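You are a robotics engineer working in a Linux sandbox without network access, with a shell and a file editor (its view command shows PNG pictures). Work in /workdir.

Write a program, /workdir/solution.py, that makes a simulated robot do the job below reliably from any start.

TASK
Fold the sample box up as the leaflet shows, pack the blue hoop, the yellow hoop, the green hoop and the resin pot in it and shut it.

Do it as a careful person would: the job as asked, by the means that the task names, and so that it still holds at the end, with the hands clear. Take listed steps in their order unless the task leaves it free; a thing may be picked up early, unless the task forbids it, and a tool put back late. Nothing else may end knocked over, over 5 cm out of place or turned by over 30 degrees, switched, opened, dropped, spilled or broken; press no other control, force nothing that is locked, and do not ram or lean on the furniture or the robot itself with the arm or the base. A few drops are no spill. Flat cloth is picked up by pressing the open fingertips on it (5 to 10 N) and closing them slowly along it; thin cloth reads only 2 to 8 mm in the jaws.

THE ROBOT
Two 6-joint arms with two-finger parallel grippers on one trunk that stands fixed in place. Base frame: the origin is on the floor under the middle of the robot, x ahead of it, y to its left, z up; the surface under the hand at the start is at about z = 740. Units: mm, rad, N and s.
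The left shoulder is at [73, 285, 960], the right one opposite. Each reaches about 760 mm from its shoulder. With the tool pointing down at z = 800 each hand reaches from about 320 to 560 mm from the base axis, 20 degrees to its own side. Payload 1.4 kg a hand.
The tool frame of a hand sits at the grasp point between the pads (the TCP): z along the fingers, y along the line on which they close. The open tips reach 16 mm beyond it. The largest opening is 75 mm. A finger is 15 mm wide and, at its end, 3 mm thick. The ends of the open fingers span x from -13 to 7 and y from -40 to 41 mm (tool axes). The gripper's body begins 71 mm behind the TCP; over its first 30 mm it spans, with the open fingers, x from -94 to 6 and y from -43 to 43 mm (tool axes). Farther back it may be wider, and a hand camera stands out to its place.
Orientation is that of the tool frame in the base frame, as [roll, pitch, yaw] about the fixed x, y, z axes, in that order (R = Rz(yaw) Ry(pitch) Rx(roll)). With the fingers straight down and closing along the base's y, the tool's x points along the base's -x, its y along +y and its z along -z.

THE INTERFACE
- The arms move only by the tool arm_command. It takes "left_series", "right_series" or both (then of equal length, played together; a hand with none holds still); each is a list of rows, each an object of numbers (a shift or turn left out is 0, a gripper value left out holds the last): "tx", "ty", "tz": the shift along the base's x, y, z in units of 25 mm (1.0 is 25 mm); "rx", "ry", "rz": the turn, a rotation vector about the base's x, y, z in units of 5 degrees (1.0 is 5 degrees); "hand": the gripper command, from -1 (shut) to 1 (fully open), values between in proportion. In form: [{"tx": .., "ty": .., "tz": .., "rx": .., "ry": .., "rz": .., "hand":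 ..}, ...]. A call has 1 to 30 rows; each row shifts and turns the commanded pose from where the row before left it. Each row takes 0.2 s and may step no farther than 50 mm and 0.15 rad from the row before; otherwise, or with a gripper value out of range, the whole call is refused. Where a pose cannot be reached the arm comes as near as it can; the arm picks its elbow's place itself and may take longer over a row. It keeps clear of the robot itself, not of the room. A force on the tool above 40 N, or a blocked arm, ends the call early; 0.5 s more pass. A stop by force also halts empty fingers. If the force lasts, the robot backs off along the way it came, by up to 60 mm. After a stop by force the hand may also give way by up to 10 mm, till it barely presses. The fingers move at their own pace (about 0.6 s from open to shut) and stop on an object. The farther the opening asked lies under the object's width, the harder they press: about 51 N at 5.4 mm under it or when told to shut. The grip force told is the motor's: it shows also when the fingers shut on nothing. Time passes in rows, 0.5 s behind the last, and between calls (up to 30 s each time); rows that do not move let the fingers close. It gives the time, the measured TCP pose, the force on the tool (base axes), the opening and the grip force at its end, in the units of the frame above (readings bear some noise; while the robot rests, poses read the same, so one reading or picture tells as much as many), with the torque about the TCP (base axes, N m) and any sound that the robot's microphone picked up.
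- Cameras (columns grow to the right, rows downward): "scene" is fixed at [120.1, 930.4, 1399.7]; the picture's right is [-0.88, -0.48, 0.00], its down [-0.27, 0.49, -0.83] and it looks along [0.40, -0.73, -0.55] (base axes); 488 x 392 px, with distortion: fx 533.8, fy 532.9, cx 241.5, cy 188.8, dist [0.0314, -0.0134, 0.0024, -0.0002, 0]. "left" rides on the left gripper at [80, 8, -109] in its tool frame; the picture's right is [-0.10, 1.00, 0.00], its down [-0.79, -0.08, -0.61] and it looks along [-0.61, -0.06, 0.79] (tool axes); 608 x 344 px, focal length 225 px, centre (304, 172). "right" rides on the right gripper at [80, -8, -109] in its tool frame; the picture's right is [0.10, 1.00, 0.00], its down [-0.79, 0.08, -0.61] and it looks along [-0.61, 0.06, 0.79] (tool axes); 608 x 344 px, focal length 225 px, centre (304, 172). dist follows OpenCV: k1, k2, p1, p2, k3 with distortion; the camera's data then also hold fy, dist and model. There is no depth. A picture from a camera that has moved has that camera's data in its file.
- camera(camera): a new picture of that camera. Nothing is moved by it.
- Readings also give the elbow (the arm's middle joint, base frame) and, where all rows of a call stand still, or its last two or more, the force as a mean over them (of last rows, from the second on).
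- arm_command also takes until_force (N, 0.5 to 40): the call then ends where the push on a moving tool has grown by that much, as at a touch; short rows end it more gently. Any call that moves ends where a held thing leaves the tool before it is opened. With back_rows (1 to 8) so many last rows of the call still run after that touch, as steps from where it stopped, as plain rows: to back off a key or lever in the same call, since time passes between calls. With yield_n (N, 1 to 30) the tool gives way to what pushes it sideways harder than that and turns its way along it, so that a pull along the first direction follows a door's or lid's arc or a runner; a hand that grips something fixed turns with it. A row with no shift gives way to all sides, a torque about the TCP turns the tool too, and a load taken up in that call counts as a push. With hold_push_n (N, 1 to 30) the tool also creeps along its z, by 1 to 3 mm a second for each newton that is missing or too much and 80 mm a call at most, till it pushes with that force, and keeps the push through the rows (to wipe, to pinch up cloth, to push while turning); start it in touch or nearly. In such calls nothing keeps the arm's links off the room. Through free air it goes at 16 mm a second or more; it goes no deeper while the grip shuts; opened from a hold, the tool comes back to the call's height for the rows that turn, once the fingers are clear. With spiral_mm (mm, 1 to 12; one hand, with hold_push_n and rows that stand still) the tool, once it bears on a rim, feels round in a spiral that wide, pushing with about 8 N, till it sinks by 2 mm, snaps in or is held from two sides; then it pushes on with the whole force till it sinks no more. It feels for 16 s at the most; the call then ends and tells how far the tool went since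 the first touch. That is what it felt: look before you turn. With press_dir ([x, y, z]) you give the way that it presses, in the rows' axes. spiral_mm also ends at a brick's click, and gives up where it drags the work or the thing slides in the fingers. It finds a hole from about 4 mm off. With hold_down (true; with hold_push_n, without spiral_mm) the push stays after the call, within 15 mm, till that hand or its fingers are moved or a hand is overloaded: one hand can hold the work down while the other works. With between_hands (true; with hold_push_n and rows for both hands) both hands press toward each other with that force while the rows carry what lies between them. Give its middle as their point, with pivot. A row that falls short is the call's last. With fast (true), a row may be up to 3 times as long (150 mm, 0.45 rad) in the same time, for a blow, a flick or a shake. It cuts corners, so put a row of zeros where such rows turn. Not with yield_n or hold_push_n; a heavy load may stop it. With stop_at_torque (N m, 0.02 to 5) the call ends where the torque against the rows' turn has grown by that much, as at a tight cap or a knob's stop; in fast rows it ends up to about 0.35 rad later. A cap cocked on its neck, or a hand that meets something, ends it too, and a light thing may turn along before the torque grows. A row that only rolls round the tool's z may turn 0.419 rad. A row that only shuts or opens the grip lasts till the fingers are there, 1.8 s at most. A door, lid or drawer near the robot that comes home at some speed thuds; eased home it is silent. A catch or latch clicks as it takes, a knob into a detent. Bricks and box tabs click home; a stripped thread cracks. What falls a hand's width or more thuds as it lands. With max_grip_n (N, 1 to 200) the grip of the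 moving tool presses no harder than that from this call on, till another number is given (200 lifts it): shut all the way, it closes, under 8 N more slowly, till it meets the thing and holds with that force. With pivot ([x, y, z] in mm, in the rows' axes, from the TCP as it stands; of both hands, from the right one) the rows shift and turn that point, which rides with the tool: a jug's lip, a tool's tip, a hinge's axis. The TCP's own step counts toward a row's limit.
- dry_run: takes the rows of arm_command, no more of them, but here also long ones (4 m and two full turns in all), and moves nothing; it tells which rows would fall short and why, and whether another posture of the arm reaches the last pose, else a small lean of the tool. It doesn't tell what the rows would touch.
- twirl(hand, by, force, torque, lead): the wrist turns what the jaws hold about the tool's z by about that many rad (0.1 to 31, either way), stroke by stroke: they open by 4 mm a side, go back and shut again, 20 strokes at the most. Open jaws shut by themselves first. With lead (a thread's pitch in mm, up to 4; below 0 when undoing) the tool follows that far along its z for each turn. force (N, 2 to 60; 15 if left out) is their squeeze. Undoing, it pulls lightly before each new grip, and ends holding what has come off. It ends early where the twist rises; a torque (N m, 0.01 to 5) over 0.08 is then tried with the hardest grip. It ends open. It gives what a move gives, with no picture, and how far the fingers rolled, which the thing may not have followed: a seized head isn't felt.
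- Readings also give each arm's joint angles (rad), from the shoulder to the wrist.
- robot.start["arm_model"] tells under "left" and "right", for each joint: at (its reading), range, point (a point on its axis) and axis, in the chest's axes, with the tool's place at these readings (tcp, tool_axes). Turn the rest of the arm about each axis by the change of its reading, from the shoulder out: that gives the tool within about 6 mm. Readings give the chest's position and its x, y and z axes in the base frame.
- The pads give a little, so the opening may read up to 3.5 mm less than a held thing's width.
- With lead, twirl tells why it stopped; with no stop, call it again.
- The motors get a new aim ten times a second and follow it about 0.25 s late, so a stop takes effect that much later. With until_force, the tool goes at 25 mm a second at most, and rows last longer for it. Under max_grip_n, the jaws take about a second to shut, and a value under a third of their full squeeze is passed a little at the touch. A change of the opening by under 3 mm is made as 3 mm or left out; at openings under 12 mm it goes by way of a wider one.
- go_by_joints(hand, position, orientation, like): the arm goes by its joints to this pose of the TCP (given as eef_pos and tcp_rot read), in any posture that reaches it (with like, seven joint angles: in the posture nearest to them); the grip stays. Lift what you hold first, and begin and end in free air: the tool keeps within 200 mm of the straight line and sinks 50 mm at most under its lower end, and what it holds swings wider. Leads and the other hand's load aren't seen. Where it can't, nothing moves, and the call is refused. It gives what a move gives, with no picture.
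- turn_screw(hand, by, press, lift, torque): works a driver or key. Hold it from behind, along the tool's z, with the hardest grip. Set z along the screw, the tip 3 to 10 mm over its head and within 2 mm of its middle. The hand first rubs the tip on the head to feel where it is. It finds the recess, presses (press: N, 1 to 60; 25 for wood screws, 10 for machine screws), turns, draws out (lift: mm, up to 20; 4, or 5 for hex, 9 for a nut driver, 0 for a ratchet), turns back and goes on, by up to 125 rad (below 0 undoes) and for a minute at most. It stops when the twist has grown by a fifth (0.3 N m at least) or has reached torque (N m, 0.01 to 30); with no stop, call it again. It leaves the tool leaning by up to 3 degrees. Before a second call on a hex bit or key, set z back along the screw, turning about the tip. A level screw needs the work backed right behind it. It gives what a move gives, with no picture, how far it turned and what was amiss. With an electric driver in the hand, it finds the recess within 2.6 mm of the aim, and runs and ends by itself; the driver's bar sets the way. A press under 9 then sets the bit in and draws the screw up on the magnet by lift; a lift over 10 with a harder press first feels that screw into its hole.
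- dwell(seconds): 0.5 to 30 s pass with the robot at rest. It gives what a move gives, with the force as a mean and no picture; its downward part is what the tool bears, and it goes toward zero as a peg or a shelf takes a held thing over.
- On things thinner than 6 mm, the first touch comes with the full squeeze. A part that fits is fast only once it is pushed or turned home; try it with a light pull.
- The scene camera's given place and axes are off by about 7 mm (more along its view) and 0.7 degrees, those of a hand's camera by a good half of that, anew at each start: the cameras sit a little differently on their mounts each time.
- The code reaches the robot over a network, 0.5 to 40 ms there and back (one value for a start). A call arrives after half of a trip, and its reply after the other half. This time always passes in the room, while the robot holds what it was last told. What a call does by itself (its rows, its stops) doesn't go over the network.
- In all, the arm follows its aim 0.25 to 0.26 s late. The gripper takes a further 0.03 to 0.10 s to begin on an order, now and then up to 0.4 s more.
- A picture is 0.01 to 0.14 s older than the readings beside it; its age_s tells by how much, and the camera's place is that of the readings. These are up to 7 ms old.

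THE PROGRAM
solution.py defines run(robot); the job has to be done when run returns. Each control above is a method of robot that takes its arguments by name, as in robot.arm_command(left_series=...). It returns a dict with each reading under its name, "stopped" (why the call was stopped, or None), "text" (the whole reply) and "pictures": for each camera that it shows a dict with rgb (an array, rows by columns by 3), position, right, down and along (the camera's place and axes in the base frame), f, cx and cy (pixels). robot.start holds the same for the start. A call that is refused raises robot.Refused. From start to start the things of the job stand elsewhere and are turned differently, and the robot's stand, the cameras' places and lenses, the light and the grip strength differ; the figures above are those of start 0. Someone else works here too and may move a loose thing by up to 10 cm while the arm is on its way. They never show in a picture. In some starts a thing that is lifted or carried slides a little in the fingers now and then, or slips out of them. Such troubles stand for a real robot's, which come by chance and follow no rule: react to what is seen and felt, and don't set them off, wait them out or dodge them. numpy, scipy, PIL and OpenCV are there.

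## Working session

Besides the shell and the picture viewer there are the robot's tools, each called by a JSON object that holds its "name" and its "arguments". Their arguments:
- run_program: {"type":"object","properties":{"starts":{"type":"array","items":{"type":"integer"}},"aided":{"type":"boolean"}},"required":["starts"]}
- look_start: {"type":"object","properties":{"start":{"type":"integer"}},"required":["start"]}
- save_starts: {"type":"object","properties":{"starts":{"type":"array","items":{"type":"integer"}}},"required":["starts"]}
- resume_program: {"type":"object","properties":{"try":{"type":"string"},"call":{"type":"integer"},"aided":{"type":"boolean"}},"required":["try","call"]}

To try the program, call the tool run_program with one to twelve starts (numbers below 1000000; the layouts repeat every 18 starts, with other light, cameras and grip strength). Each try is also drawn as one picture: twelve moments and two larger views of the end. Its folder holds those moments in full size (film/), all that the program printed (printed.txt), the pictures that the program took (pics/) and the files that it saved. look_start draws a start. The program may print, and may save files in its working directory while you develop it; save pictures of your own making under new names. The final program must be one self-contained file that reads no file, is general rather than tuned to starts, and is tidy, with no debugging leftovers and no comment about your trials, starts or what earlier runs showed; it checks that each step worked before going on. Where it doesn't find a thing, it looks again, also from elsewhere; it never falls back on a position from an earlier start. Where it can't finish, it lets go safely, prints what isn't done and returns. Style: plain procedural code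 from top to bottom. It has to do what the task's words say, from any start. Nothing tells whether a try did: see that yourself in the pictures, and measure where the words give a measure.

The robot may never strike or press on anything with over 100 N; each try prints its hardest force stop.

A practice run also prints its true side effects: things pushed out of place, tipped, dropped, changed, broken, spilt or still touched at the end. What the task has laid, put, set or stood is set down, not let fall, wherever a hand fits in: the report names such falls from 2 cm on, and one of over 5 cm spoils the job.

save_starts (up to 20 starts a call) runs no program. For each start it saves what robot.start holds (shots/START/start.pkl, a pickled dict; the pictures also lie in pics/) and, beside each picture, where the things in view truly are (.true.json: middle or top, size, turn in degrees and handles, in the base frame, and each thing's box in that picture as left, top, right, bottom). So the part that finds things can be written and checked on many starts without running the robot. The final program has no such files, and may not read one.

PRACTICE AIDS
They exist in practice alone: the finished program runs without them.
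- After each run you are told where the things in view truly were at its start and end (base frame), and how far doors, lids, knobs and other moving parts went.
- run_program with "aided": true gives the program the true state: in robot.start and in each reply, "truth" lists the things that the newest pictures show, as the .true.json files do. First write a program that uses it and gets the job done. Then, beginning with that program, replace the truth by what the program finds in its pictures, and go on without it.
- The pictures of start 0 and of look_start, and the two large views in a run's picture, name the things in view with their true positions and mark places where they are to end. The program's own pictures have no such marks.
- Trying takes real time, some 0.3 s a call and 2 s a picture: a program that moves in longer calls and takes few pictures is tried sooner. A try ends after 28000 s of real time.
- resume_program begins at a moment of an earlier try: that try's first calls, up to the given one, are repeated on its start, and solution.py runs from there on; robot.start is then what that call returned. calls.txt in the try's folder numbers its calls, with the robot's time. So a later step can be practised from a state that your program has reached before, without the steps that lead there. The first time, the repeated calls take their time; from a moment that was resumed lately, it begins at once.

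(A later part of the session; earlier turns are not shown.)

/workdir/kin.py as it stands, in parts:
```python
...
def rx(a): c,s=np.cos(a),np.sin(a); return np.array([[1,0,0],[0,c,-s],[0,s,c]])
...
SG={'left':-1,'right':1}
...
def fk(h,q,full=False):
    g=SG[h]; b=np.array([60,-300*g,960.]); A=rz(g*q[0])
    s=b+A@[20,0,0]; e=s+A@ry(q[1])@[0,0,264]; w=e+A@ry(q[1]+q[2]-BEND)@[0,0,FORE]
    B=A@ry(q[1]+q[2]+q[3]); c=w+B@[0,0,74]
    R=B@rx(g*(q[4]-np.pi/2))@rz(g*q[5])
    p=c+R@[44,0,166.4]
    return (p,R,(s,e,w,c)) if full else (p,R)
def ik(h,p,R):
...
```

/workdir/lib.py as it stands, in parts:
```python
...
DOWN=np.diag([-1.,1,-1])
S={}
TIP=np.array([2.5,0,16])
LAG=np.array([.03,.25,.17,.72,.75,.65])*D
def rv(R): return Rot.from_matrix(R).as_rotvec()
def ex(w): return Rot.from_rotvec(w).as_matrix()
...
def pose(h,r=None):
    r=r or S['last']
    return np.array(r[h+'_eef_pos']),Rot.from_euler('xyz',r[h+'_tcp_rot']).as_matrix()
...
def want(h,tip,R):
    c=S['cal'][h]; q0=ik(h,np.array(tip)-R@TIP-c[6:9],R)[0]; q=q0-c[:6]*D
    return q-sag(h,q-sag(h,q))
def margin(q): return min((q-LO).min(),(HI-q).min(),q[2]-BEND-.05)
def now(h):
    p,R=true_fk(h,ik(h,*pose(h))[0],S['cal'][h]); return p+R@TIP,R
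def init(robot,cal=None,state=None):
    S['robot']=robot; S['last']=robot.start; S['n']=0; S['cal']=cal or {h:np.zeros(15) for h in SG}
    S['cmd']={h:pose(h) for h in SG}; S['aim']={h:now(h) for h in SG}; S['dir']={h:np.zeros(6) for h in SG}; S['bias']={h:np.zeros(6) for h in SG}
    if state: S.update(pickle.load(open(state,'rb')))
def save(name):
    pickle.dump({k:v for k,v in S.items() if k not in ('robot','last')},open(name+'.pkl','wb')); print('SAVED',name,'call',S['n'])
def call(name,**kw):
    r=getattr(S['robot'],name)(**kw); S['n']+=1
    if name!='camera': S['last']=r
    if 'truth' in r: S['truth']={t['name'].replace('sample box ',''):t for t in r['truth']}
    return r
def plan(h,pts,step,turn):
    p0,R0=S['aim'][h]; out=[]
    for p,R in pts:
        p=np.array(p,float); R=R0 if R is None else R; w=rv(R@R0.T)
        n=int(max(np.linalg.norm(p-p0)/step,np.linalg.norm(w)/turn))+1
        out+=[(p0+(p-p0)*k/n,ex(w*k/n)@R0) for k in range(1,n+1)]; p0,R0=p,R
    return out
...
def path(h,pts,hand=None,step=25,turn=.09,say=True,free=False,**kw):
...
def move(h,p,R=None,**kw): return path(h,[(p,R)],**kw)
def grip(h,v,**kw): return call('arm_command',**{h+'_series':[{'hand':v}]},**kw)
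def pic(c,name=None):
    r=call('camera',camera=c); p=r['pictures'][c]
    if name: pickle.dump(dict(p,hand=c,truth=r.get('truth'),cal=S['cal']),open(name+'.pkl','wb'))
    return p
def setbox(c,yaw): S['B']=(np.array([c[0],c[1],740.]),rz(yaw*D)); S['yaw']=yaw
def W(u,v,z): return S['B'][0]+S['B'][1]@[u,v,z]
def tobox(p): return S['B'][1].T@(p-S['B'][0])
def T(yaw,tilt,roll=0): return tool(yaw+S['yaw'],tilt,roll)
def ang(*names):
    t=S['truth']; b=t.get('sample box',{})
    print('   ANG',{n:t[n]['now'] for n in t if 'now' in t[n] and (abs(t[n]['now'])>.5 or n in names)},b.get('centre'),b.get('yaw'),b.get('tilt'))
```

{"name": "run_program", "arguments": {"starts": [0], "aided": true}}

```text
start 0: the program ran to its end; ended at 34 s after 23 calls; force stops 0; side effects: sample box is still touched; picture: runs/007_start0/film.png
truly, at the start (base frame, mm): sample box middle [375.0, 17.0, 741.0], turned -80.0 degrees; blue hoop middle [428.0, -212.0, 758.0], turned 169.0 degrees; sample box inside top [377.0, 17.0, 743.0], turned -80.0 degrees; yellow hoop middle [350.0, -197.0, 758.0], turned 169.0 degrees; green hoop middle [413.0, -295.0, 758.0], turned 169.0 degrees; resin pot middle [334.0, -280.0, 759.0], turned 169.0 degrees; sample box front wall middle [283.0, 1.0, 741.0], turned to -0.0 degrees (shut 90.0, open 0.0); sample box wall top middle [256.0, -3.0, 741.0], turned to -0.0 degrees (shut 90.0, open 0.0); sample box inner wall middle [230.0, -8.0, 741.0], turned to -0.0 degrees (shut 90.0, open 0.0); sample box left front ear middle [263.0, 110.0, 741.0], turned to -0.0 degrees (shut 90.0, open 0.0); sample box right front ear middle [300.0, -108.0, 741.0], turned to -0.0 degrees (shut 90.0, open 0.0); sample board middle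 [381.0, -246.0, 744.0], turned 169.0 degrees; sample box left side middle [357.0, 126.0, 741.0], turned to 0.0 degrees (shut 90.0, open 0.0); sample box right side middle [394.0, -92.0, 741.0], turned to 0.0 degrees (shut 90.0, open 0.0); sample box back wall middle [467.0, 33.0, 741.0], turned to -0.0 degrees (shut 90.0, open 0.0); sample box left back ear middle [448.0, 141.0, 741.0], turned to 0.0 degrees (shut 90.0, open 0.0)
truly, at the end (base frame, mm): sample box middle [380.0, 23.0, 741.0], turned -80.0 degrees; sample box inside top [382.0, 23.0, 743.0], turned -80.0 degrees; yellow hoop middle [350.0, -197.0, 758.0], turned 169.0 degrees; resin pot middle [334.0, -280.0, 759.0], turned 169.0 degrees; sample box left side middle [361.0, 132.0, 742.0], turned to 1.2 degrees (shut 90.0, open 0.0); sample box right side middle [400.0, -86.0, 742.0], turned to 0.0 degrees (shut 90.0, open 0.0); sample box front wall middle [289.0, 7.0, 742.0], turned to 0.0 degrees (shut 90.0, open 0.0); sample box back wall middle [472.0, 39.0, 741.0], turned to 0.0 degrees (shut 90.0, open 0.0); sample box left back ear middle [453.0, 148.0, 742.0], turned to 0.0 degrees (shut 90.0, open 0.0); sample box left front ear middle [268.0, 115.0, 742.0], turned to 0.0 degrees (shut 90.0, open 0.0); sample box right back ear middle [491.0, -69.0, 742.0], turned to 0.0 degrees (shut 90.0, open 0.0); sample box right front ear middle [306.0, -102.0, 742.0], turned to 0.0 degrees (shut 90.0, open 0.0); sample box wall top middle [262.0, 2.0, 742.0], turned to -0.0 degrees (shut 90.0, open 0.0); sample box inner wall middle [235.0, -3.0, 742.0], turned to -0.0 degrees (shut 90.0, open 0.0); sample box lid middle [559.0, 55.0, 742.0], turned to -0.0 degrees (shut 90.0, open 0.0); sample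 box left lid wing middle [544.0, 154.0, 742.0], turned to 0.0 degrees (shut 90.0, open 0.0)
truly, parts that move: sample box front wall turns from 90 (shut) to 0 (open) degrees: -0 at the start, -0 to -0 on the way, 0 at the end; sample box wall top turns from 90 (shut) to 0 (open) degrees: -0 at the start, -0 to -0 on the way, -0 at the end; sample box inner wall turns from 90 (shut) to 0 (open) degrees: -0 at the start, -0 to -0 on the way, -0 at the end; sample box left front ear turns from 90 (shut) to 0 (open) degrees: -0 at the start, -0 to -0 on the way, 0 at the end; sample box right front ear turns from 90 (shut) to 0 (open) degrees: -0 at the start, -0 to -0 on the way, 0 at the end; sample box left side turns from 90 (shut) to 0 (open) degrees: 0 at the start, 0 to 1.5 on the way, 1.2 at the end; sample box right side turns from 90 (shut) to 0 (open) degrees: 0 at the start, 0 to 0 on the way, 0 at the end; sample box back wall turns from 90 (shut) to 0 (open) degrees: -0 at the start, -0 to -0 on the way, 0 at the end
2 left aim [  0.  106.1  66.5] err [-1.8  0.4 -0.4] F [-0.2 -0.7  0. ]  3.3
3 right aim [ -0. -30.  30.] err [-2.7 -1.1 -1. ] F [-1.2  0.   0.9]  6.8
4 right aim [ -0. -30.   8.] err [-2.9  0.4 -0.9] F [0.4 0.3 0.7]  7.5
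5 right aim [ -0. -30.   8.] err [ 4.2  5.  -4.8] F [-4.6 -3.2 12.6]  8.7
clock: 8.7
left_eef_pos: [360.9, 125.2, 819.5]
left_tcp_rot: [-2.993, -0.03, -2.967]
left_wrist_force: [0.7, 0.4, 0.7]
left_mean force: [-0.09, 0.0, 0.75]
left_torque: [0.04, 0.01, 0.0]
left_opening: 75.0
left_grip_force: 0.0
left_joint angles: [0.391, 0.531, 0.0, 1.829, 0.728, 1.431, 0.572]
left_el
7 left aim [  0.  106.1  14.5] err [ 0.5 -0.4 -0. ] F [-1.2 -0.6  0.9]  10.0
8 left aim [  0.  106.1   3.5] err [-0.1 -1.2  3.8] F [-1.4  0.6  0.1] stopped in row 4 (left hand): the force on the tool changed by as much as was asked; the c 11.6
[  0.1 141.7   0.5]
SAVED s0 call 8
54.2 [0.6, 2.1, 0.0] [-2.4, -3.3, 10.2]
   ANG {'left side': 0.7} [380.0, 22.0, 741.0] -80.0 0
11 left aim [ -0.  104.    8.5] err [-0.5  7.6 -2. ] F [ 0.5  2.2 -1.4]  13.2
   ANG {'left side': 1.5} [380.0, 22.0, 741.0] -80.0 0
12 left aim [ -0.  103.5  12.3] err [-0.3  5.  -1.7] F [ 0.4  0.  -1.4]  14.2
   ANG {'left side': 1.2} [380.0, 22.0, 741.0] -80.0 0
13 left aim [ -0.  101.5  19.7] err [ 2.   3.5 -1.8] F [ 0.6 -0.4 -0.2]  15.3
   ANG {'left side': 1.2} [380.0, 22.0, 741.0] -80.0 0
14 left aim [ 0.  98.3 26.6] err [ 2.1  4.  -1.6] F [ 0.1  0.4 -0.9]  16.4
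   ANG {'left side': 1.2} [380.0, 22.0, 741.0] -80.0 0
15 left aim [-0.  91.3 35.8] err [ 1.7  3.1 -1.9] F [ 0.1 -0.  -0.5]  17.7
   ANG {'left side': 1.2} [380.0, 22.0, 741.0] -80.0 0
16 left aim [-0.  82.1 42.8] err [ 1.3  2.6 -1.2] F [-0.5 -0.  -0.5]  19.1
   ANG {'left side': 1.2} [380.0, 23.0, 741.0] -80.0 0
19 left aim [ -0.  116.6  44.6] err [ 1.8 -0.2 -1.2] F [-0.  -1.3  0. ]  20.1
   ANG {'left side': 1.2} [380.0, 23.0, 741.0] -80.0 0
   ANG {'left side': 1.2} [380.0, 23.0, 741.0] -80.0 0
   ANG {'left side': 1.2} [380.0, 23.0, 741.0] -80.0 0
   ANG {'left side': 1.2} [380.0, 23.0, 741.0] -80.0 0
   ANG {'left side': 1.2} [380.0, 23.0, 741.0] -80.0 0
```

```bash
cd /workdir; cat > show.py <<'E'
import sys,pickle,cv2,numpy as np,glob
d=sorted(glob.glob(f'/workdir/runs/{sys.argv[1]}*'))[0]; s=float(sys.argv[2]); cols=int(sys.argv[3]); ims=[]
for n in sys.argv[4:]:
    p=pickle.load(open(f'{d}/{n}.pkl','rb')); im=p['rgb'][:,:,::-1]
    im=cv2.resize(im,(608,344)) if p.get('hand')=='scene' else im[::-1,::-1]
    im=cv2.resize((255*(im/255)**.8).astype('u1'),None,fx=s,fy=s,interpolation=cv2.INTER_CUBIC if s>1 else cv2.INTER_AREA); cv2.putText(im,n,(5,20),0,.7,(0,0,255),2); ims.append(im)
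while len(ims)%cols: ims.append(ims[0]*0)
cv2.imwrite('/workdir/v/a.png',np.vstack([np.hstack(ims[r:r+cols]) for r in range(0,len(ims),cols)]))
E
python3 show.py 007 1.2 2 l0 r1
```

```text
(no output)
```

View /workdir/v/a.png

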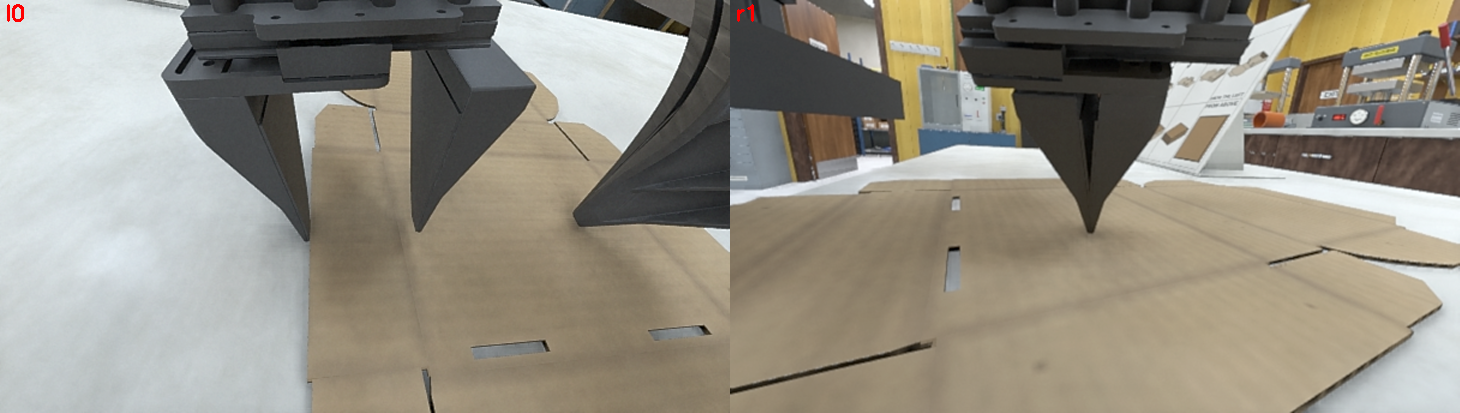

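```bash
cd /workdir; cat > solution.py <<'E'
import sys; sys.path.insert(0,'/workdir')
from lib import *
def run(robot):
    init(robot,state='/workdir/runs/007_start0/s0.pkl')
    R=S['B'][1]@rx(-10*D)@DOWN
    def fin(u,v,z,o,R=R): return W(u,v,z)-R@[0,o/2,0]
    for o in (56,46,38):
        r=grip('left',o/37.5-1); print(r['left_opening'],r['left_wrist_force'],r['right_wrist_force'],tobox(now('left')[0]+now('left')[1]@[0,o/2,0])); ang()
    for a in (2,4,6,8,11,15,20,30,45,60):
        move('left',fin(0,86.5+38*np.cos(a*D),48*np.sin(a*D),o),R,step=3); ang()
    pic('left','l1'); pic('right','r1')
    move('left',fin(0,150,40,o)); ang()
    for k in range(2): call('dwell',seconds=5); ang()
E
```

```text
(no output)
```

{"name": "resume_program", "arguments": {"try": "007_start0", "call": 8, "aided": true}}

```text
start 0: the program ran to its end; ended at 36 s after 18 calls; force stops 0; side effects: sample box is still touched; picture: runs/008_start0/film.png
truly, at the start (base frame, mm): sample box middle [375.0, 17.0, 741.0], turned -80.0 degrees; blue hoop middle [428.0, -212.0, 758.0], turned 169.0 degrees; sample box inside top [377.0, 17.0, 743.0], turned -80.0 degrees; yellow hoop middle [350.0, -197.0, 758.0], turned 169.0 degrees; green hoop middle [413.0, -295.0, 758.0], turned 169.0 degrees; resin pot middle [334.0, -280.0, 759.0], turned 169.0 degrees; sample box front wall middle [283.0, 1.0, 741.0], turned to -0.0 degrees (shut 90.0, open 0.0); sample box wall top middle [256.0, -3.0, 741.0], turned to -0.0 degrees (shut 90.0, open 0.0); sample box inner wall middle [230.0, -8.0, 741.0], turned to -0.0 degrees (shut 90.0, open 0.0); sample box left front ear middle [263.0, 110.0, 741.0], turned to -0.0 degrees (shut 90.0, open 0.0);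 sample box right front ear middle [300.0, -108.0, 741.0], turned to -0.0 degrees (shut 90.0, open 0.0); sample board middle [381.0, -246.0, 744.0], turned 169.0 degrees; sample box left side middle [357.0, 126.0, 741.0], turned to 0.0 degrees (shut 90.0, open 0.0); sample box right side middle [394.0, -92.0, 741.0], turned to 0.0 degrees (shut 90.0, open 0.0); sample box back wall middle [467.0, 33.0, 741.0], turned to -0.0 degrees (shut 90.0, open 0.0); sample box left back ear middle [448.0, 141.0, 741.0], turned to 0.0 degrees (shut 90.0, open 0.0)
truly, at the end (base frame, mm): sample box middle [381.0, 22.0, 741.0], turned -80.0 degrees; sample box inside top [383.0, 22.0, 743.0], turned -80.0 degrees; yellow hoop middle [350.0, -197.0, 758.0], turned 169.0 degrees; resin pot middle [334.0, -280.0, 759.0], turned 169.0 degrees; sample box left side middle [361.0, 131.0, 742.0], turned to 0.0 degrees (shut 90.0, open 0.0); sample box right side middle [401.0, -87.0, 742.0], turned to 0.0 degrees (shut 90.0, open 0.0); sample box front wall middle [289.0, 5.0, 742.0], turned to 0.0 degrees (shut 90.0, open 0.0); sample box back wall middle [473.0, 39.0, 741.0], turned to 0.0 degrees (shut 90.0, open 0.0); sample box left front ear middle [268.0, 114.0, 742.0], turned to 0.0 degrees (shut 90.0, open 0.0); sample box left back ear middle [452.0, 147.0, 742.0], turned to 0.0 degrees (shut 90.0, open 0.0); sample box right back ear middle [492.0, -70.0, 742.0], turned to 0.0 degrees (shut 90.0, open 0.0); sample box right front ear middle [307.0, -104.0, 742.0], turned to 0.0 degrees (shut 90.0, open 0.0); sample box wall top middle [262.0, 0.0, 742.0], turned to -0.0 degrees (shut 90.0, open 0.0); sample box inner wall middle [236.0, -4.0, 742.0], turned to -0.0 degrees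 (shut 90.0, open 0.0); sample box lid middle [559.0, 54.0, 741.0], turned to -0.0 degrees (shut 90.0, open 0.0); sample box left lid wing middle [544.0, 153.0, 742.0], turned to 0.0 degrees (shut 90.0, open 0.0)
truly, parts that move: sample box front wall turns from 90 (shut) to 0 (open) degrees: -0 at the start, -0 to -0 on the way, 0 at the end; sample box wall top turns from 90 (shut) to 0 (open) degrees: -0 at the start, -0 to -0 on the way, -0 at the end; sample box inner wall turns from 90 (shut) to 0 (open) degrees: -0 at the start, -0 to -0 on the way, -0 at the end; sample box left front ear turns from 90 (shut) to 0 (open) degrees: -0 at the start, -0 to -0 on the way, 0 at the end; sample box right front ear turns from 90 (shut) to 0 (open) degrees: -0 at the start, -0 to -0 on the way, 0 at the end; sample box left side turns from 90 (shut) to 0 (open) degrees: 0 at the start, 0 to 6.1 on the way, 0 at the end; sample box right side turns from 90 (shut) to 0 (open) degrees: 0 at the start, 0 to 0 on the way, 0 at the end; sample box back wall turns from 90 (shut) to 0 (open) degrees: -0 at the start, -0 to -0 on the way, 0 at the end
56.2 [-0.8, 3.1, 0.0] [-1.6, -3.4, 10.2] [ -0.2 138.6   1.9]
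   ANG {'left side': 1.2} [380.0, 22.0, 741.0] -80.0 0
46.4 [-0.2, 3.8, 0.2] [-2.7, -3.5, 11.8] [ -0.6 137.5   2.2]
   ANG {'left side': 1.2} [380.0, 22.0, 741.0] -80.0 0
37.8 [0.1, 4.3, 0.4] [-3.4, -4.3, 11.5] [ -0.7 136.8   2.7]
   ANG {'left side': 1.7} [380.0, 21.0, 741.0] -80.0 0
12 left aim [  0.  105.8   5. ] err [-1.2 12.1 -2. ] F [1.7 4.1 2.4]  15.1
   ANG {} [380.0, 21.0, 741.0] -80.0 0
13 left aim [  0.  105.7   6.6] err [-1.  12.3 -3.7] F [ 0.7  2.6 -0.6]  15.8
   ANG {} [380.0, 21.0, 741.0] -80.0 0
14 left aim [  0.  105.6   8.3] err [-1.1 12.2 -3.9] F [ 1.8  2.4 -1.9]  16.5
   ANG {'left side': 1.4} [380.0, 21.0, 741.0] -80.0 0
15 left aim [  0.  105.4  10. ] err [-0.7 12.5 -4. ] F [ 0.8  4.  -1.7]  17.2
   ANG {'left side': 3.0} [380.0, 21.0, 741.0] -80.0 0
16 left aim [  0.  105.1  12.5] err [-0.8 12.5 -3.9] F [ 1.   3.3 -2.3]  17.9
   ANG {'left side': 6.1} [380.0, 21.0, 741.0] -80.0 0
17 left aim [  0.  104.5  15.7] err [-0.2  5.5 -2. ] F [-0.1 -1.1 -0.4]  18.9
   ANG {} [380.0, 21.0, 741.0] -80.0 0
18 left aim [  0.  103.5  19.7] err [ 0.3  3.5 -2.2] F [ 0.4 -0.4 -0.2]  19.8
   ANG {} [381.0, 21.0, 741.0] -80.0 0
19 left aim [  0.  100.7  27.3] err [ 1.6  3.1 -2.4] F [-0.   0.4 -1. ]  20.9
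   ANG {} [381.0, 21.0, 741.0] -80.0 0
20 left aim [ 0.  94.7 37.2] err [ 2.1  3.1 -1.2] F [ 0.4  0.2 -1.4]  22.2
   ANG {} [381.0, 21.0, 741.0] -80.0 0
21 left aim [ 0.  86.8 44.9] err [ 1.4  2.9 -1.6] F [ 0.   0.1 -1.1]  23.6
   ANG {} [381.0, 21.0, 741.0] -80.0 0
24 left aim [  0.  131.3  43.3] err [ 0.4 -1.1 -0.7] F [ 1.1 -1.3 -0.6]  24.6
   ANG {} [381.0, 21.0, 741.0] -80.0 0
   ANG {} [381.0, 22.0, 741.0] -80.0 0
   ANG {} [381.0, 22.0, 741.0] -80.0 0
```

```bash
cd /workdir; cat > solution.py <<'E'
import sys; sys.path.insert(0,'/workdir')
from lib import *
def run(robot):
    init(robot,pickle.load(open('/workdir/cal0.pkl','rb'))); setbox([375.2,17],9.8)
    call('arm_command',left_series=[{'hand':-1}],right_series=[{'hand':-1}])
    log=[]
    def mv(h,p,**kw):
        r=move(h,p,say=False,step=4,**kw); r=call('arm_command',**{h+'_series':[{}]*2})
        log.append((h,ik(h,*S['cmd'][h])[0],ik(h,*pose(h))[0],r[h+'_mean force'],r[h+'_torque']))
        print(tobox(p),tobox(now(h)[0]),S['B'][1].T@r[h+'_mean force'],r['stopped'] or '')
    for (u,v,R) in ((0,220,T(-10,5)),(100,200,T(-20,20,30))):
        move('left',W(u,v,40),R,free=True); move('left',W(u,v,8),free=True)
        move('left',W(u,v,-3),until_force=3,step=3); p=now('left')[0]
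        for d in ((0,0,-1),(0,0,-2),(0,0,-3),(0,-8,-3),(0,-16,-3),(0,-30,-3),(0,-50,-3),(0,0,-3),(-10,0,-3),(-25,0,-3),(0,0,-2),(0,0,20)):
            mv('left',p+S['B'][1]@d)
    pickle.dump(log,open('log.pkl','wb'))
E
```

```text
(no output)
```

{"name": "run_program", "arguments": {"starts": [0], "aided": true}}

```text
start 0: the program ran to its end; ended at 67 s after 55 calls; force stops 0; side effects: none; picture: runs/009_start0/film.png
truly, at the start (base frame, mm): sample box middle [375.0, 17.0, 741.0], turned -80.0 degrees; blue hoop middle [428.0, -212.0, 758.0], turned 169.0 degrees; sample box inside top [377.0, 17.0, 743.0], turned -80.0 degrees; yellow hoop middle [350.0, -197.0, 758.0], turned 169.0 degrees; green hoop middle [413.0, -295.0, 758.0], turned 169.0 degrees; resin pot middle [334.0, -280.0, 759.0], turned 169.0 degrees; sample box front wall middle [283.0, 1.0, 741.0], turned to -0.0 degrees (shut 90.0, open 0.0); sample box wall top middle [256.0, -3.0, 741.0], turned to -0.0 degrees (shut 90.0, open 0.0); sample box inner wall middle [230.0, -8.0, 741.0], turned to -0.0 degrees (shut 90.0, open 0.0); sample box left front ear middle [263.0, 110.0, 741.0], turned to -0.0 degrees (shut 90.0, open 0.0); sample box right front ear middle [300.0, -108.0, 741.0], turned to -0.0 degrees (shut 90.0, open 0.0); sample board middle [381.0, -246.0, 744.0], turned 169.0 degrees; sample box left side middle [357.0, 126.0, 741.0], turned to 0.0 degrees (shut 90.0, open 0.0); sample box right side middle [394.0, -92.0, 741.0], turned to 0.0 degrees (shut 90.0, open 0.0); sample box back wall middle [467.0, 33.0, 741.0], turned to -0.0 degrees (shut 90.0, open 0.0); sample box left back ear middle [448.0, 141.0, 741.0], turned to 0.0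 degrees (shut 90.0, open 0.0)
truly, at the end (base frame, mm): sample box middle [375.0, 17.0, 741.0], turned -80.0 degrees; blue hoop middle [428.0, -212.0, 758.0], turned 169.0 degrees; sample box inside top [377.0, 17.0, 743.0], turned -80.0 degrees; yellow hoop middle [350.0, -197.0, 758.0], turned 169.0 degrees; green hoop middle [413.0, -295.0, 758.0], turned 169.0 degrees; resin pot middle [334.0, -280.0, 759.0], turned 169.0 degrees; sample box left back ear middle [448.0, 141.0, 741.0], turned to 0.0 degrees (shut 90.0, open 0.0); sample box left lid wing middle [540.0, 146.0, 741.0], turned to 0.0 degrees (shut 90.0, open 0.0); sample box left side middle [357.0, 126.0, 741.0], turned to 0.0 degrees (shut 90.0, open 0.0); sample box back wall middle [467.0, 33.0, 741.0], turned to -0.0 degrees (shut 90.0, open 0.0); sample box left front ear middle [263.0, 110.0, 741.0], turned to -0.0 degrees (shut 90.0, open 0.0); sample box lid middle [554.0, 47.0, 741.0], turned to -0.0 degrees (shut 90.0, open 0.0); sample board middle [381.0, -246.0, 744.0], turned 169.0 degrees; sample box lid flap middle [636.0, 61.0, 741.0], turned to 0.0 degrees (shut 90.0, open 0.0); sample box front wall middle [283.0, 1.0, 741.0], turned to -0.0 degrees (shut 90.0, open 0.0); sample box right front ear middle [300.0, -108.0, 741.0], turned to -0.0 degrees (shut 90.0, open 0.0)
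truly, parts that move: sample box front wall turns from 90 (shut) to 0 (open) degrees: -0 at the start, -0 to -0 on the way, -0 at the end; sample box wall top turns from 90 (shut) to 0 (open) degrees: -0 at the start, -0 to -0 on the way, -0 at the end; sample box inner wall turns from 90 (shut) to 0 (open) degrees: -0 at the start, -0 to -0 on the way, -0 at the end; sample box left front ear turns from 90 (shut) to 0 (open) degrees: -0 at the start, -0 to -0 on the way, -0 at the end; sample box right front ear turns from 90 (shut) to 0 (open) degrees: -0 at the start, -0 to -0 on the way, -0 at the end; sample box left side turns from 90 (shut) to 0 (open) degrees: 0 at the start, 0 to 0 on the way, 0 at the end; sample box right side turns from 90 (shut) to 0 (open) degrees: 0 at the start, 0 to 0 on the way, 0 at the end; sample box back wall turns from 90 (shut) to 0 (open) degrees: -0 at the start, -0 to -0 on the way, -0 at the end
2 left aim [  0. 220.  40.] err [-1.3  0.8 -0.4] F [-0.3 -0.7  0. ]  4.1
3 left aim [  0. 220.   8.] err [-1.5  3.2  0.4] F [-0.3 -0.5  0.6]  5.0
4 left aim [  0. 220.  -3.] err [2.3 0.4 3. ] F [-0.2 -1.6  2.9] stopped in row 4 (left hand): the force on the tool changed by as much as was asked; the c 6.6
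[  2.3 220.4  -1. ] [  2.3 220.4  -0.2] [-0.1  0.1  5.8] 
[  2.3 220.4  -2. ] [  2.2 220.5  -0.5] [0.1 0.4 8.3] 
[  2.3 220.4  -3. ] [  2.1 220.5  -0.9] [-1.6  0.9 12.1] 
[  2.3 212.4  -3. ] [  1.6 219.   -0.5] [-0.5  2.5  9.6] 
[  2.3 204.4  -3. ] [  1.6 218.4  -0.4] [0.1 4.3 8. ] 
[  2.3 190.4  -3. ] [  1.5 216.4  -0.2] [1.  7.6 7.5] 
[  2.3 170.4  -3. ] [ -1.9 196.3  -0.4] [-0.4  7.1  6.7] 
[  2.3 220.4  -3. ] [ -0.3 202.1  -0.3] [-0.5 -5.3  5.9] 
[ -7.7 220.4  -3. ] [ -1.4 202.1  -0.2] [ 1.5 -3.2  6.9] 
[-22.7 220.4  -3. ] [ -4.  202.2  -0.2] [ 3.3 -2.8  7.2] 
[  2.3 220.4  -2. ] [  1.  210.5  -0.5] [-1.6 -2.2  2.7] 
[  2.3 220.4  20. ] [  0.9 216.8  20.7] [ 0.1  0.1 -1. ] 
29 left aim [100. 200.  40.] err [ 1.5 -2.3  0.8] F [-1.   0.6  0.7]  36.5
30 left aim [100. 200.   8.] err [-2.8  0.3 -0.5] F [ 0.2 -0.8  0.3]  37.4
31 left aim [100. 200.  -3.] err [-0.2 -1.1  3.5] F [-0.3  0.1  4.2] stopped in row 4 (left hand): the force on the tool changed by as much as was asked; the c 38.9
[ 99.8 198.9  -0.5] [ 99.9 199.1  -0. ] [-3.7  1.2  6.2] 
[ 99.8 198.9  -1.5] [ 99.8 199.6   0.2] [-3.5  1.  10.7] 
[ 99.8 198.9  -2.5] [ 99.7 199.7  -0.1] [-3.1  0.1 13.9] 
[ 99.8 190.9  -2.5] [ 99.2 197.6  -0.2] [-3.9  2.   9.1] 
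[ 99.8 182.9  -2.5] [ 99. 197.   0.] [-3.1  4.2  7.9] 
[ 99.8 168.9  -2.5] [ 98.9 195.   -0.2] [-1.9  7.3  7. ] 
[ 99.8 148.9  -2.5] [ 97.  177.5  -0. ] [-2.6  7.5  7.2] 
[ 99.8 198.9  -2.5] [ 98.9 184.2   0.4] [-3.  -3.7  8.6] 
[ 89.8 198.9  -2.5] [ 98.4 185.6   0.7] [-0.9 -2.3  2. ] 
[ 74.8 198.9  -2.5] [ 86.8 194.1   1. ] [ 2.3 -1.   0.6] 
[ 99.8 198.9  -1.5] [ 88.3 196.3  -0.3] [-6.9 -0.5 13. ] 
[ 99.8 198.9  20.5] [100.4 195.1  20.7] [ 0.1  0.  -1. ]
```

```bash
cd /workdir; cat >> lib.py <<'E'
def jac(h,q,pt):
    """tip velocity and turn per joint"""
    p,R=fk(h,q); out=[]
    for e in np.eye(6)*1e-5:
        p1,R1=fk(h,q+e); out.append(np.r_[(p1+R1@pt-p-R@pt),rv(R1@R.T)]/1e-5)
    return np.array(out).T
E
python3 -c "
from lib import *
np.set_printoptions(precision=2)
L=pickle.load(open('runs/009_start0/log.pkl','rb'))
A=[]
for h,qc,qr,F,Tq in L:
    t=jac(h,qr,np.zeros(3)).T@np.r_[np.array(F)/1000,Tq]; A.append(np.r_[t,qr-qc])
A=np.array(A)
for j in range(6):
    k=np.polyfit(A[:,6+j],A[:,j],1); print(j,k,np.std(np.polyval(k,A[:,6+j])-A[:,j]),A[:,j].std())
for a in A[:12]: print(a[:6],a[6:]/D)
"
```

```text
0 [232.66   0.23] 0.3806826503225278 1.0865998217953419
1 [180.79  -0.64] 0.7268559578691379 1.092078142703708
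2 [137.36  -0.66] 0.7668696595618902 0.9532465595025321
3 [20.03  0.3 ] 0.23292698763754574 0.6236561865655718
4 [13.8   0.09] 0.1017081168856874 0.63700934189458
5 [8.31 0.  ] 0.04627459350278761 0.19110963323804278
[ 0.01 -1.51 -0.69  0.23  0.01 -0.04] [ 0.01 -0.35  0.02  0.67  0.01  0.01]
[-0.09 -2.22 -1.07  0.31  0.05 -0.05] [-0.02 -0.49 -0.11  1.09 -0.01 -0.02]
[-0.08 -2.9  -0.85  0.83  0.02 -0.02] [-0.02 -0.5  -0.32  1.46 -0.05 -0.01]
[-0.59 -2.29 -0.62  0.71  0.37 -0.16] [-0.21 -0.5  -0.13  0.95  1.   -1.32]
[-1.11 -1.82 -0.33  0.71  0.72 -0.27] [-0.49 -0.56  0.05  1.14  2.08 -1.97]
[-2.1  -1.49  0.16  0.97  1.37 -0.45] [-0.28 -0.51  0.27  2.    5.51 -2.65]
[-1.75 -1.04  0.8   1.27  1.15 -0.43] [-0.43 -0.38  0.2   2.9   4.52 -2.55]
[ 1.41 -1.92 -1.48 -0.19 -1.    0.32] [ 0.37 -0.21 -0.01 -0.12 -3.96  2.09]
[ 0.63 -2.45 -2.16 -0.53 -0.58  0.16] [ 0.   -0.24 -0.21 -1.61 -3.65  0.45]
[ 0.35 -2.86 -2.96 -1.   -0.38  0.06] [-0.13 -0.37 -0.23 -4.05 -2.57  0.21]
[ 0.81 -0.7  -0.18  0.15 -0.5   0.1 ] [ 0.14 -0.37 -0.02 -0.83 -2.02  1.04]
[-0.02  0.21  0.07 -0.09  0.02 -0.02] [-0.04  0.05  0.33 -0.85 -0.72  0.06]
```

```bash
cd /workdir
python3 - <<'E'
s=open('lib.py').read()
a=s.index('def plan('); b=s.index('def grip(')
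s=s[:a]+'''KP=np.array([250,250,220,18,14,9.])
def plan(h,pts,step,turn):
    p0,R0=S['aim'][h]; F0=S['F'][h]; out=[]
    for p,R,*F in pts:
        p=p0 if p is None else np.array(p,float); R=R0 if R is None else R; w=rv(R@R0.T); F=np.array(F[0],float) if F else np.zeros(3)
        n=int(max(np.linalg.norm(p-p0)/step,np.linalg.norm(w)/turn,np.linalg.norm(F-F0)/4))+1
        out+=[(p0+(p-p0)*k/n,ex(w*k/n)@R0,F0+(F-F0)*k/n) for k in range(1,n+1)]; p0,R0,F0=p,R,F
    return out
def rows(h,way):
    out=[]; q0=want(h,*S['aim'][h])
    for p,R,F in way:
        q=want(h,p,R)
        if margin(q)<0: print('UNREACHABLE',h,p,q.round(2))
        S['dir'][h]=np.clip(S['dir'][h]+(q-q0)/(.25*D),-1,1); q0=q
        give=jac(h,q,TIP)[:3].T@F/1000/KP if F.any() else 0
        P,Q=fk(h,q+LAG*S['dir'][h]+S['bias'][h]+give); P0,Q0=S['cmd'][h]
        out.append(dict(zip(['tx','ty','tz','rx','ry','rz'],map(float,np.r_[(P-P0)/25,rv(Q@Q0.T)/D/5]))))
        S['cmd'][h]=(P,Q); S['aim'][h]=(p,R); S['F'][h]=F
    return out
def after(h,r,say,free,reset):
    p,R=now(h); a=S['aim'][h]
    if say: print(S['n'],h[0],'aim',tobox(a[0]),'err',S['B'][1].T@(p-a[0]),'F',S['B'][1].T@r[h+'_wrist_force'],(r['stopped'] or '')[:75],end=' ')
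    if r['stopped'] or reset: S['cmd'][h]=pose(h); S['aim'][h]=(p,R); S['dir'][h]=np.zeros(6); S['bias'][h]=np.zeros(6); S['F'][h]=np.zeros(3)
    elif free: S['bias'][h]+=.7*(want(h,*a)-ik(h,*pose(h))[0])
def path(h,pts,hand=None,step=25,turn=.09,say=True,free=False,**kw):
    rs=rows(h,plan(h,pts,step,turn))
    if hand is not None: rs[0]['hand']=hand
    for i in range(0,len(rs),30):
        r=call('arm_command',**{h+'_series':rs[i:i+30]},**kw)
        if r['stopped']: break
    after(h,r,say,free,'hold_push_n' in kw)
    if say: ang()
    return r
def both(L,Rr,hands=(None,None),step=25,turn=.09,say=True,free=False,**kw):
    rs={}
    for h,pts,g in zip(SG,(L,Rr),hands):
        rs[h]=rows(h,plan(h,pts,step,turn))
        if g is not None: rs[h][0]['hand']=g
    n=max(map(len,rs.values()))
    for h in SG: rs[h]+=[{}]*(n-len(rs[h]))
    for i in range(0,n,30):
        r=call('arm_command',**{h+'_series':rs[h][i:i+30] for h in SG},**kw)
        if r['stopped']: break
    for h in SG: after(h,r,say,free,False)
    if say: ang()
    return r
def move(h,p,R=None,F=(0,0,0),**kw): return path(h,[(p,R,S['B'][1]@F)],**kw)
'''+s[b:]
s=s.replace("    if state: S.update","    S['F']={h:np.zeros(3) for h in SG}; S['truth']={}\n    if state: S.update")
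s=s.replace("print('   ANG',{n:t[n]['now'] for n in t if 'now' in t[n] and (abs(t[n]['now'])>.5 or n in names)},b.get('centre'),b.get('yaw'),b.get('tilt'))","print('|',' '.join(f\"{''.join(w[0] for w in n.split())}={t[n]['now']:.0f}\" for n in sorted(t) if 'now' in t[n] and abs(t[n]['now'])>.5),*[int(x) for x in b.get('centre',[])+[b.get('yaw',0),b.get('tilt',0)]])")
open('lib.py','w').write(s)
E
cat > solution.py <<'E'
import sys; sys.path.insert(0,'/workdir')
from lib import *
def run(robot):
    init(robot,pickle.load(open('/workdir/cal0.pkl','rb'))); setbox([375.2,17],9.8)
    call('arm_command',left_series=[{'hand':1}],right_series=[{'hand':-1}])
    R=S['B'][1]@rx(-10*D)@DOWN
    def fin(u,v,z,o,R=R): return W(u,v,z)-R@[0,o/2,0]
    move('left',fin(0,141,60,75),R,free=True)
    move('right',W(0,0,30),T(60,35),free=True)
    move('right',W(0,0,9),free=True)
    move('right',W(0,0,-3),until_force=3,step=3)
    move('right',None,F=(0,0,-18))
    pic('scene'); 
    move('left',fin(0,141,8,75),free=True)
    move('left',fin(0,141,-3,75),until_force=3,step=3)
    p,R1=now('left'); z=tobox(p+R1@[0,37.5,0]); print(z)
    save('s0')
    o=75-2*(z[1]-135+1)
    grip('left',o/37.5-1); N=8
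    move('left',None,F=(0,-N,0))
    for a in (2,4,7,10,15,20,30,45,60):
        n=np.array([0,-np.cos(a*D),-np.sin(a*D)]); t=np.array([0,-np.sin(a*D),np.cos(a*D)])
        move('left',fin(0,86.5+48.5*np.cos(a*D),1+48.5*np.sin(a*D),o),R,F=n*N+t*2,step=3)
    pic('left','l1'); pic('right','r1')
    move('left',None)
    move('left',fin(0,150,45,o))
    for k in range(2): call('dwell',seconds=5); ang()
E
```

```text
(no output)
```

{"name": "run_program", "arguments": {"starts": [0], "aided": true}}

```text
start 0: the program ran to its end; ended at 37 s after 26 calls; force stops 0; side effects: sample box is still touched; picture: runs/010_start0/film.png
truly, at the start (base frame, mm): sample box middle [375.0, 17.0, 741.0], turned -80.0 degrees; blue hoop middle [428.0, -212.0, 758.0], turned 169.0 degrees; sample box inside top [377.0, 17.0, 743.0], turned -80.0 degrees; yellow hoop middle [350.0, -197.0, 758.0], turned 169.0 degrees; green hoop middle [413.0, -295.0, 758.0], turned 169.0 degrees; resin pot middle [334.0, -280.0, 759.0], turned 169.0 degrees; sample box front wall middle [283.0, 1.0, 741.0], turned to -0.0 degrees (shut 90.0, open 0.0); sample box wall top middle [256.0, -3.0, 741.0], turned to -0.0 degrees (shut 90.0, open 0.0); sample box inner wall middle [230.0, -8.0, 741.0], turned to -0.0 degrees (shut 90.0, open 0.0); sample box left front ear middle [263.0, 110.0, 741.0], turned to -0.0 degrees (shut 90.0, open 0.0); sample box right front ear middle [300.0, -108.0, 741.0], turned to -0.0 degrees (shut 90.0, open 0.0); sample board middle [381.0, -246.0, 744.0], turned 169.0 degrees; sample box left side middle [357.0, 126.0, 741.0], turned to 0.0 degrees (shut 90.0, open 0.0); sample box right side middle [394.0, -92.0, 741.0],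 turned to 0.0 degrees (shut 90.0, open 0.0); sample box back wall middle [467.0, 33.0, 741.0], turned to -0.0 degrees (shut 90.0, open 0.0); sample box left back ear middle [448.0, 141.0, 741.0], turned to 0.0 degrees (shut 90.0, open 0.0)
truly, at the end (base frame, mm): sample box middle [379.0, 13.0, 741.0], turned -80.0 degrees; sample box inside top [380.0, 13.0, 743.0], turned -80.0 degrees; yellow hoop middle [350.0, -197.0, 758.0], turned 169.0 degrees; resin pot middle [334.0, -280.0, 759.0], turned 169.0 degrees; sample box left side middle [359.0, 122.0, 742.0], turned to 0.7 degrees (shut 90.0, open 0.0); sample box front wall middle [287.0, -3.0, 742.0], turned to 0.0 degrees (shut 90.0, open 0.0); sample box back wall middle [470.0, 29.0, 741.0], turned to 0.0 degrees (shut 90.0, open 0.0); sample box right side middle [398.0, -96.0, 742.0], turned to 0.0 degrees (shut 90.0, open 0.0); sample box left back ear middle [451.0, 138.0, 742.0], turned to 0.0 degrees (shut 90.0, open 0.0); sample box left front ear middle [266.0, 105.0, 742.0], turned to 0.0 degrees (shut 90.0, open 0.0); sample box wall top middle [260.0, -8.0, 742.0], turned to -0.0 degrees (shut 90.0, open 0.0); sample box right back ear middle [489.0, -80.0, 742.0], turned to 0.0 degrees (shut 90.0, open 0.0); sample box right front ear middle [304.0, -112.0, 742.0], turned to 0.0 degrees (shut 90.0, open 0.0); sample box inner wall middle [233.0, -12.0, 742.0], turned to -0.0 degrees (shut 90.0, open 0.0); sample box lid middle [557.0, 44.0, 741.0], turned to -0.0 degrees (shut 90.0, open 0.0); sample box left lid wing middle [543.0, 143.0, 742.0], turned to 0.0 degrees (shut 90.0, open 0.0)
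truly, parts that move: sample box front wall turns from 90 (shut) to 0 (open) degrees: -0 at the start, -0 to -0 on the way, 0 at the end; sample box wall top turns from 90 (shut) to 0 (open) degrees: -0 at the start, -0 to -0 on the way, -0 at the end; sample box inner wall turns from 90 (shut) to 0 (open) degrees: -0 at the start, -0 to -0 on the way, -0 at the end; sample box left front ear turns from 90 (shut) to 0 (open) degrees: -0 at the start, -0 to -0 on the way, 0 at the end; sample box right front ear turns from 90 (shut) to 0 (open) degrees: -0 at the start, -0 to -0 on the way, 0 at the end; sample box left side turns from 90 (shut) to 0 (open) degrees: 0 at the start, 0 to 2.2 on the way, 0.7 at the end; sample box right side turns from 90 (shut) to 0 (open) degrees: 0 at the start, 0 to 0 on the way, 0 at the end; sample box back wall turns from 90 (shut) to 0 (open) degrees: -0 at the start, -0 to -0 on the way, 0 at the end
2 l aim [  0.  104.1  66.5] err [-1.6  1.1 -0.2] F [-0.2 -0.5  0. ]  |  375 17 741 -80 0
3 r aim [ 0.  0. 30.] err [-1.6  0.4 -0.5] F [-1.3 -0.3  1.2]  |  375 17 741 -80 0
4 r aim [0. 0. 9.] err [-2.5 -1.1 -1.3] F [0.3 0.5 0.7]  |  375 17 741 -80 0
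5 r aim [ 0.  0. -3.] err [1.  1.3 8.4] F [0.1 0.5 1.9] stopped in row 4 (right hand): the force on the tool changed by as much as  |  376 18 741 -80 0
6 r aim [1.  1.3 5.4] err [-3.2 -2.2 -4.6] F [-5.1 -3.9 25.2]  |  376 18 741 -80 0
8 l aim [  0.  104.1  14.5] err [-1.5  0.6  1.9] F [ 0.1 -0.4  1.5]  |  376 18 741 -80 0
9 l aim [  0.  104.1   3.5] err [ 1.  -1.   3.7] F [-0.9 -0.8  3.2] stopped in row 4 (left hand): the force on the tool changed by as much as w |  376 18 741 -80 0
[  1.1 140.    0.3]
SAVED s0 call 9
11 l aim [  1.  103.1   7.2] err [-0.6 -1.6  0.2] F [-0.   5.1 -0.2]  |  376 18 741 -80 0
12 l aim [  0.  103.9   8.2] err [ 2.  -6.2  2.4] F [ 0.1  5.8 -1.1]  | ls=2 378 14 741 -80 0
13 l aim [  0.  103.8   9.9] err [  5.2 -22.8   7. ] F [ 0.3 -1.2 -1.3]  | ls=1 378 13 741 -80 0
14 l aim [  0.  103.6  12.4] err [  6.8 -24.3   7.4] F [ 0.6 -0.3 -1.1]  | ls=1 378 13 741 -80 0
15 l aim [  0.  103.2  14.9] err [  7.6 -24.3   6.9] F [ 1.1 -0.7 -0.8]  | ls=1 378 13 741 -80 0
16 l aim [  0.  102.3  19. ] err [  7.3 -24.3   5.9] F [ 0.4  0.5 -0.5]  | ls=1 378 13 741 -80 0
17 l aim [  0.  101.   23.1] err [  6.7 -23.8   5.5] F [-0.5  0.2 -0.4]  | ls=1 378 13 741 -80 0
18 l aim [ 0.  97.4 30.7] err [  6.5 -17.8   3.5] F [ 0.8  3.1 -2.5]  | ls=1 378 13 741 -80 0
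19 l aim [ 0.  89.7 40.8] err [ 7.8 -7.3 -1.7] F [ 2.7  3.8 -3.5]  | ls=1 378 13 741 -80 0
20 l aim [ 0.  79.7 48.5] err [ 7.6  3.8 -4.3] F [ 2.7  7.9 -1.6]  | ls=1 379 13 741 -80 0
23 l aim [ 0.  79.7 48.5] err [ 5.5  5.7 -1.5] F [ 2.9  1.1 -0.2]  | ls=1 379 13 741 -80 0
24 l aim [  0.  118.9  50.5] err [-0.4 -0.1 -0.5] F [ 1.2 -0.1 -1.1]  | ls=1 379 13 741 -80 0
| ls=1 379 13 741 -80 0
| ls=1 379 13 741 -80 0
```

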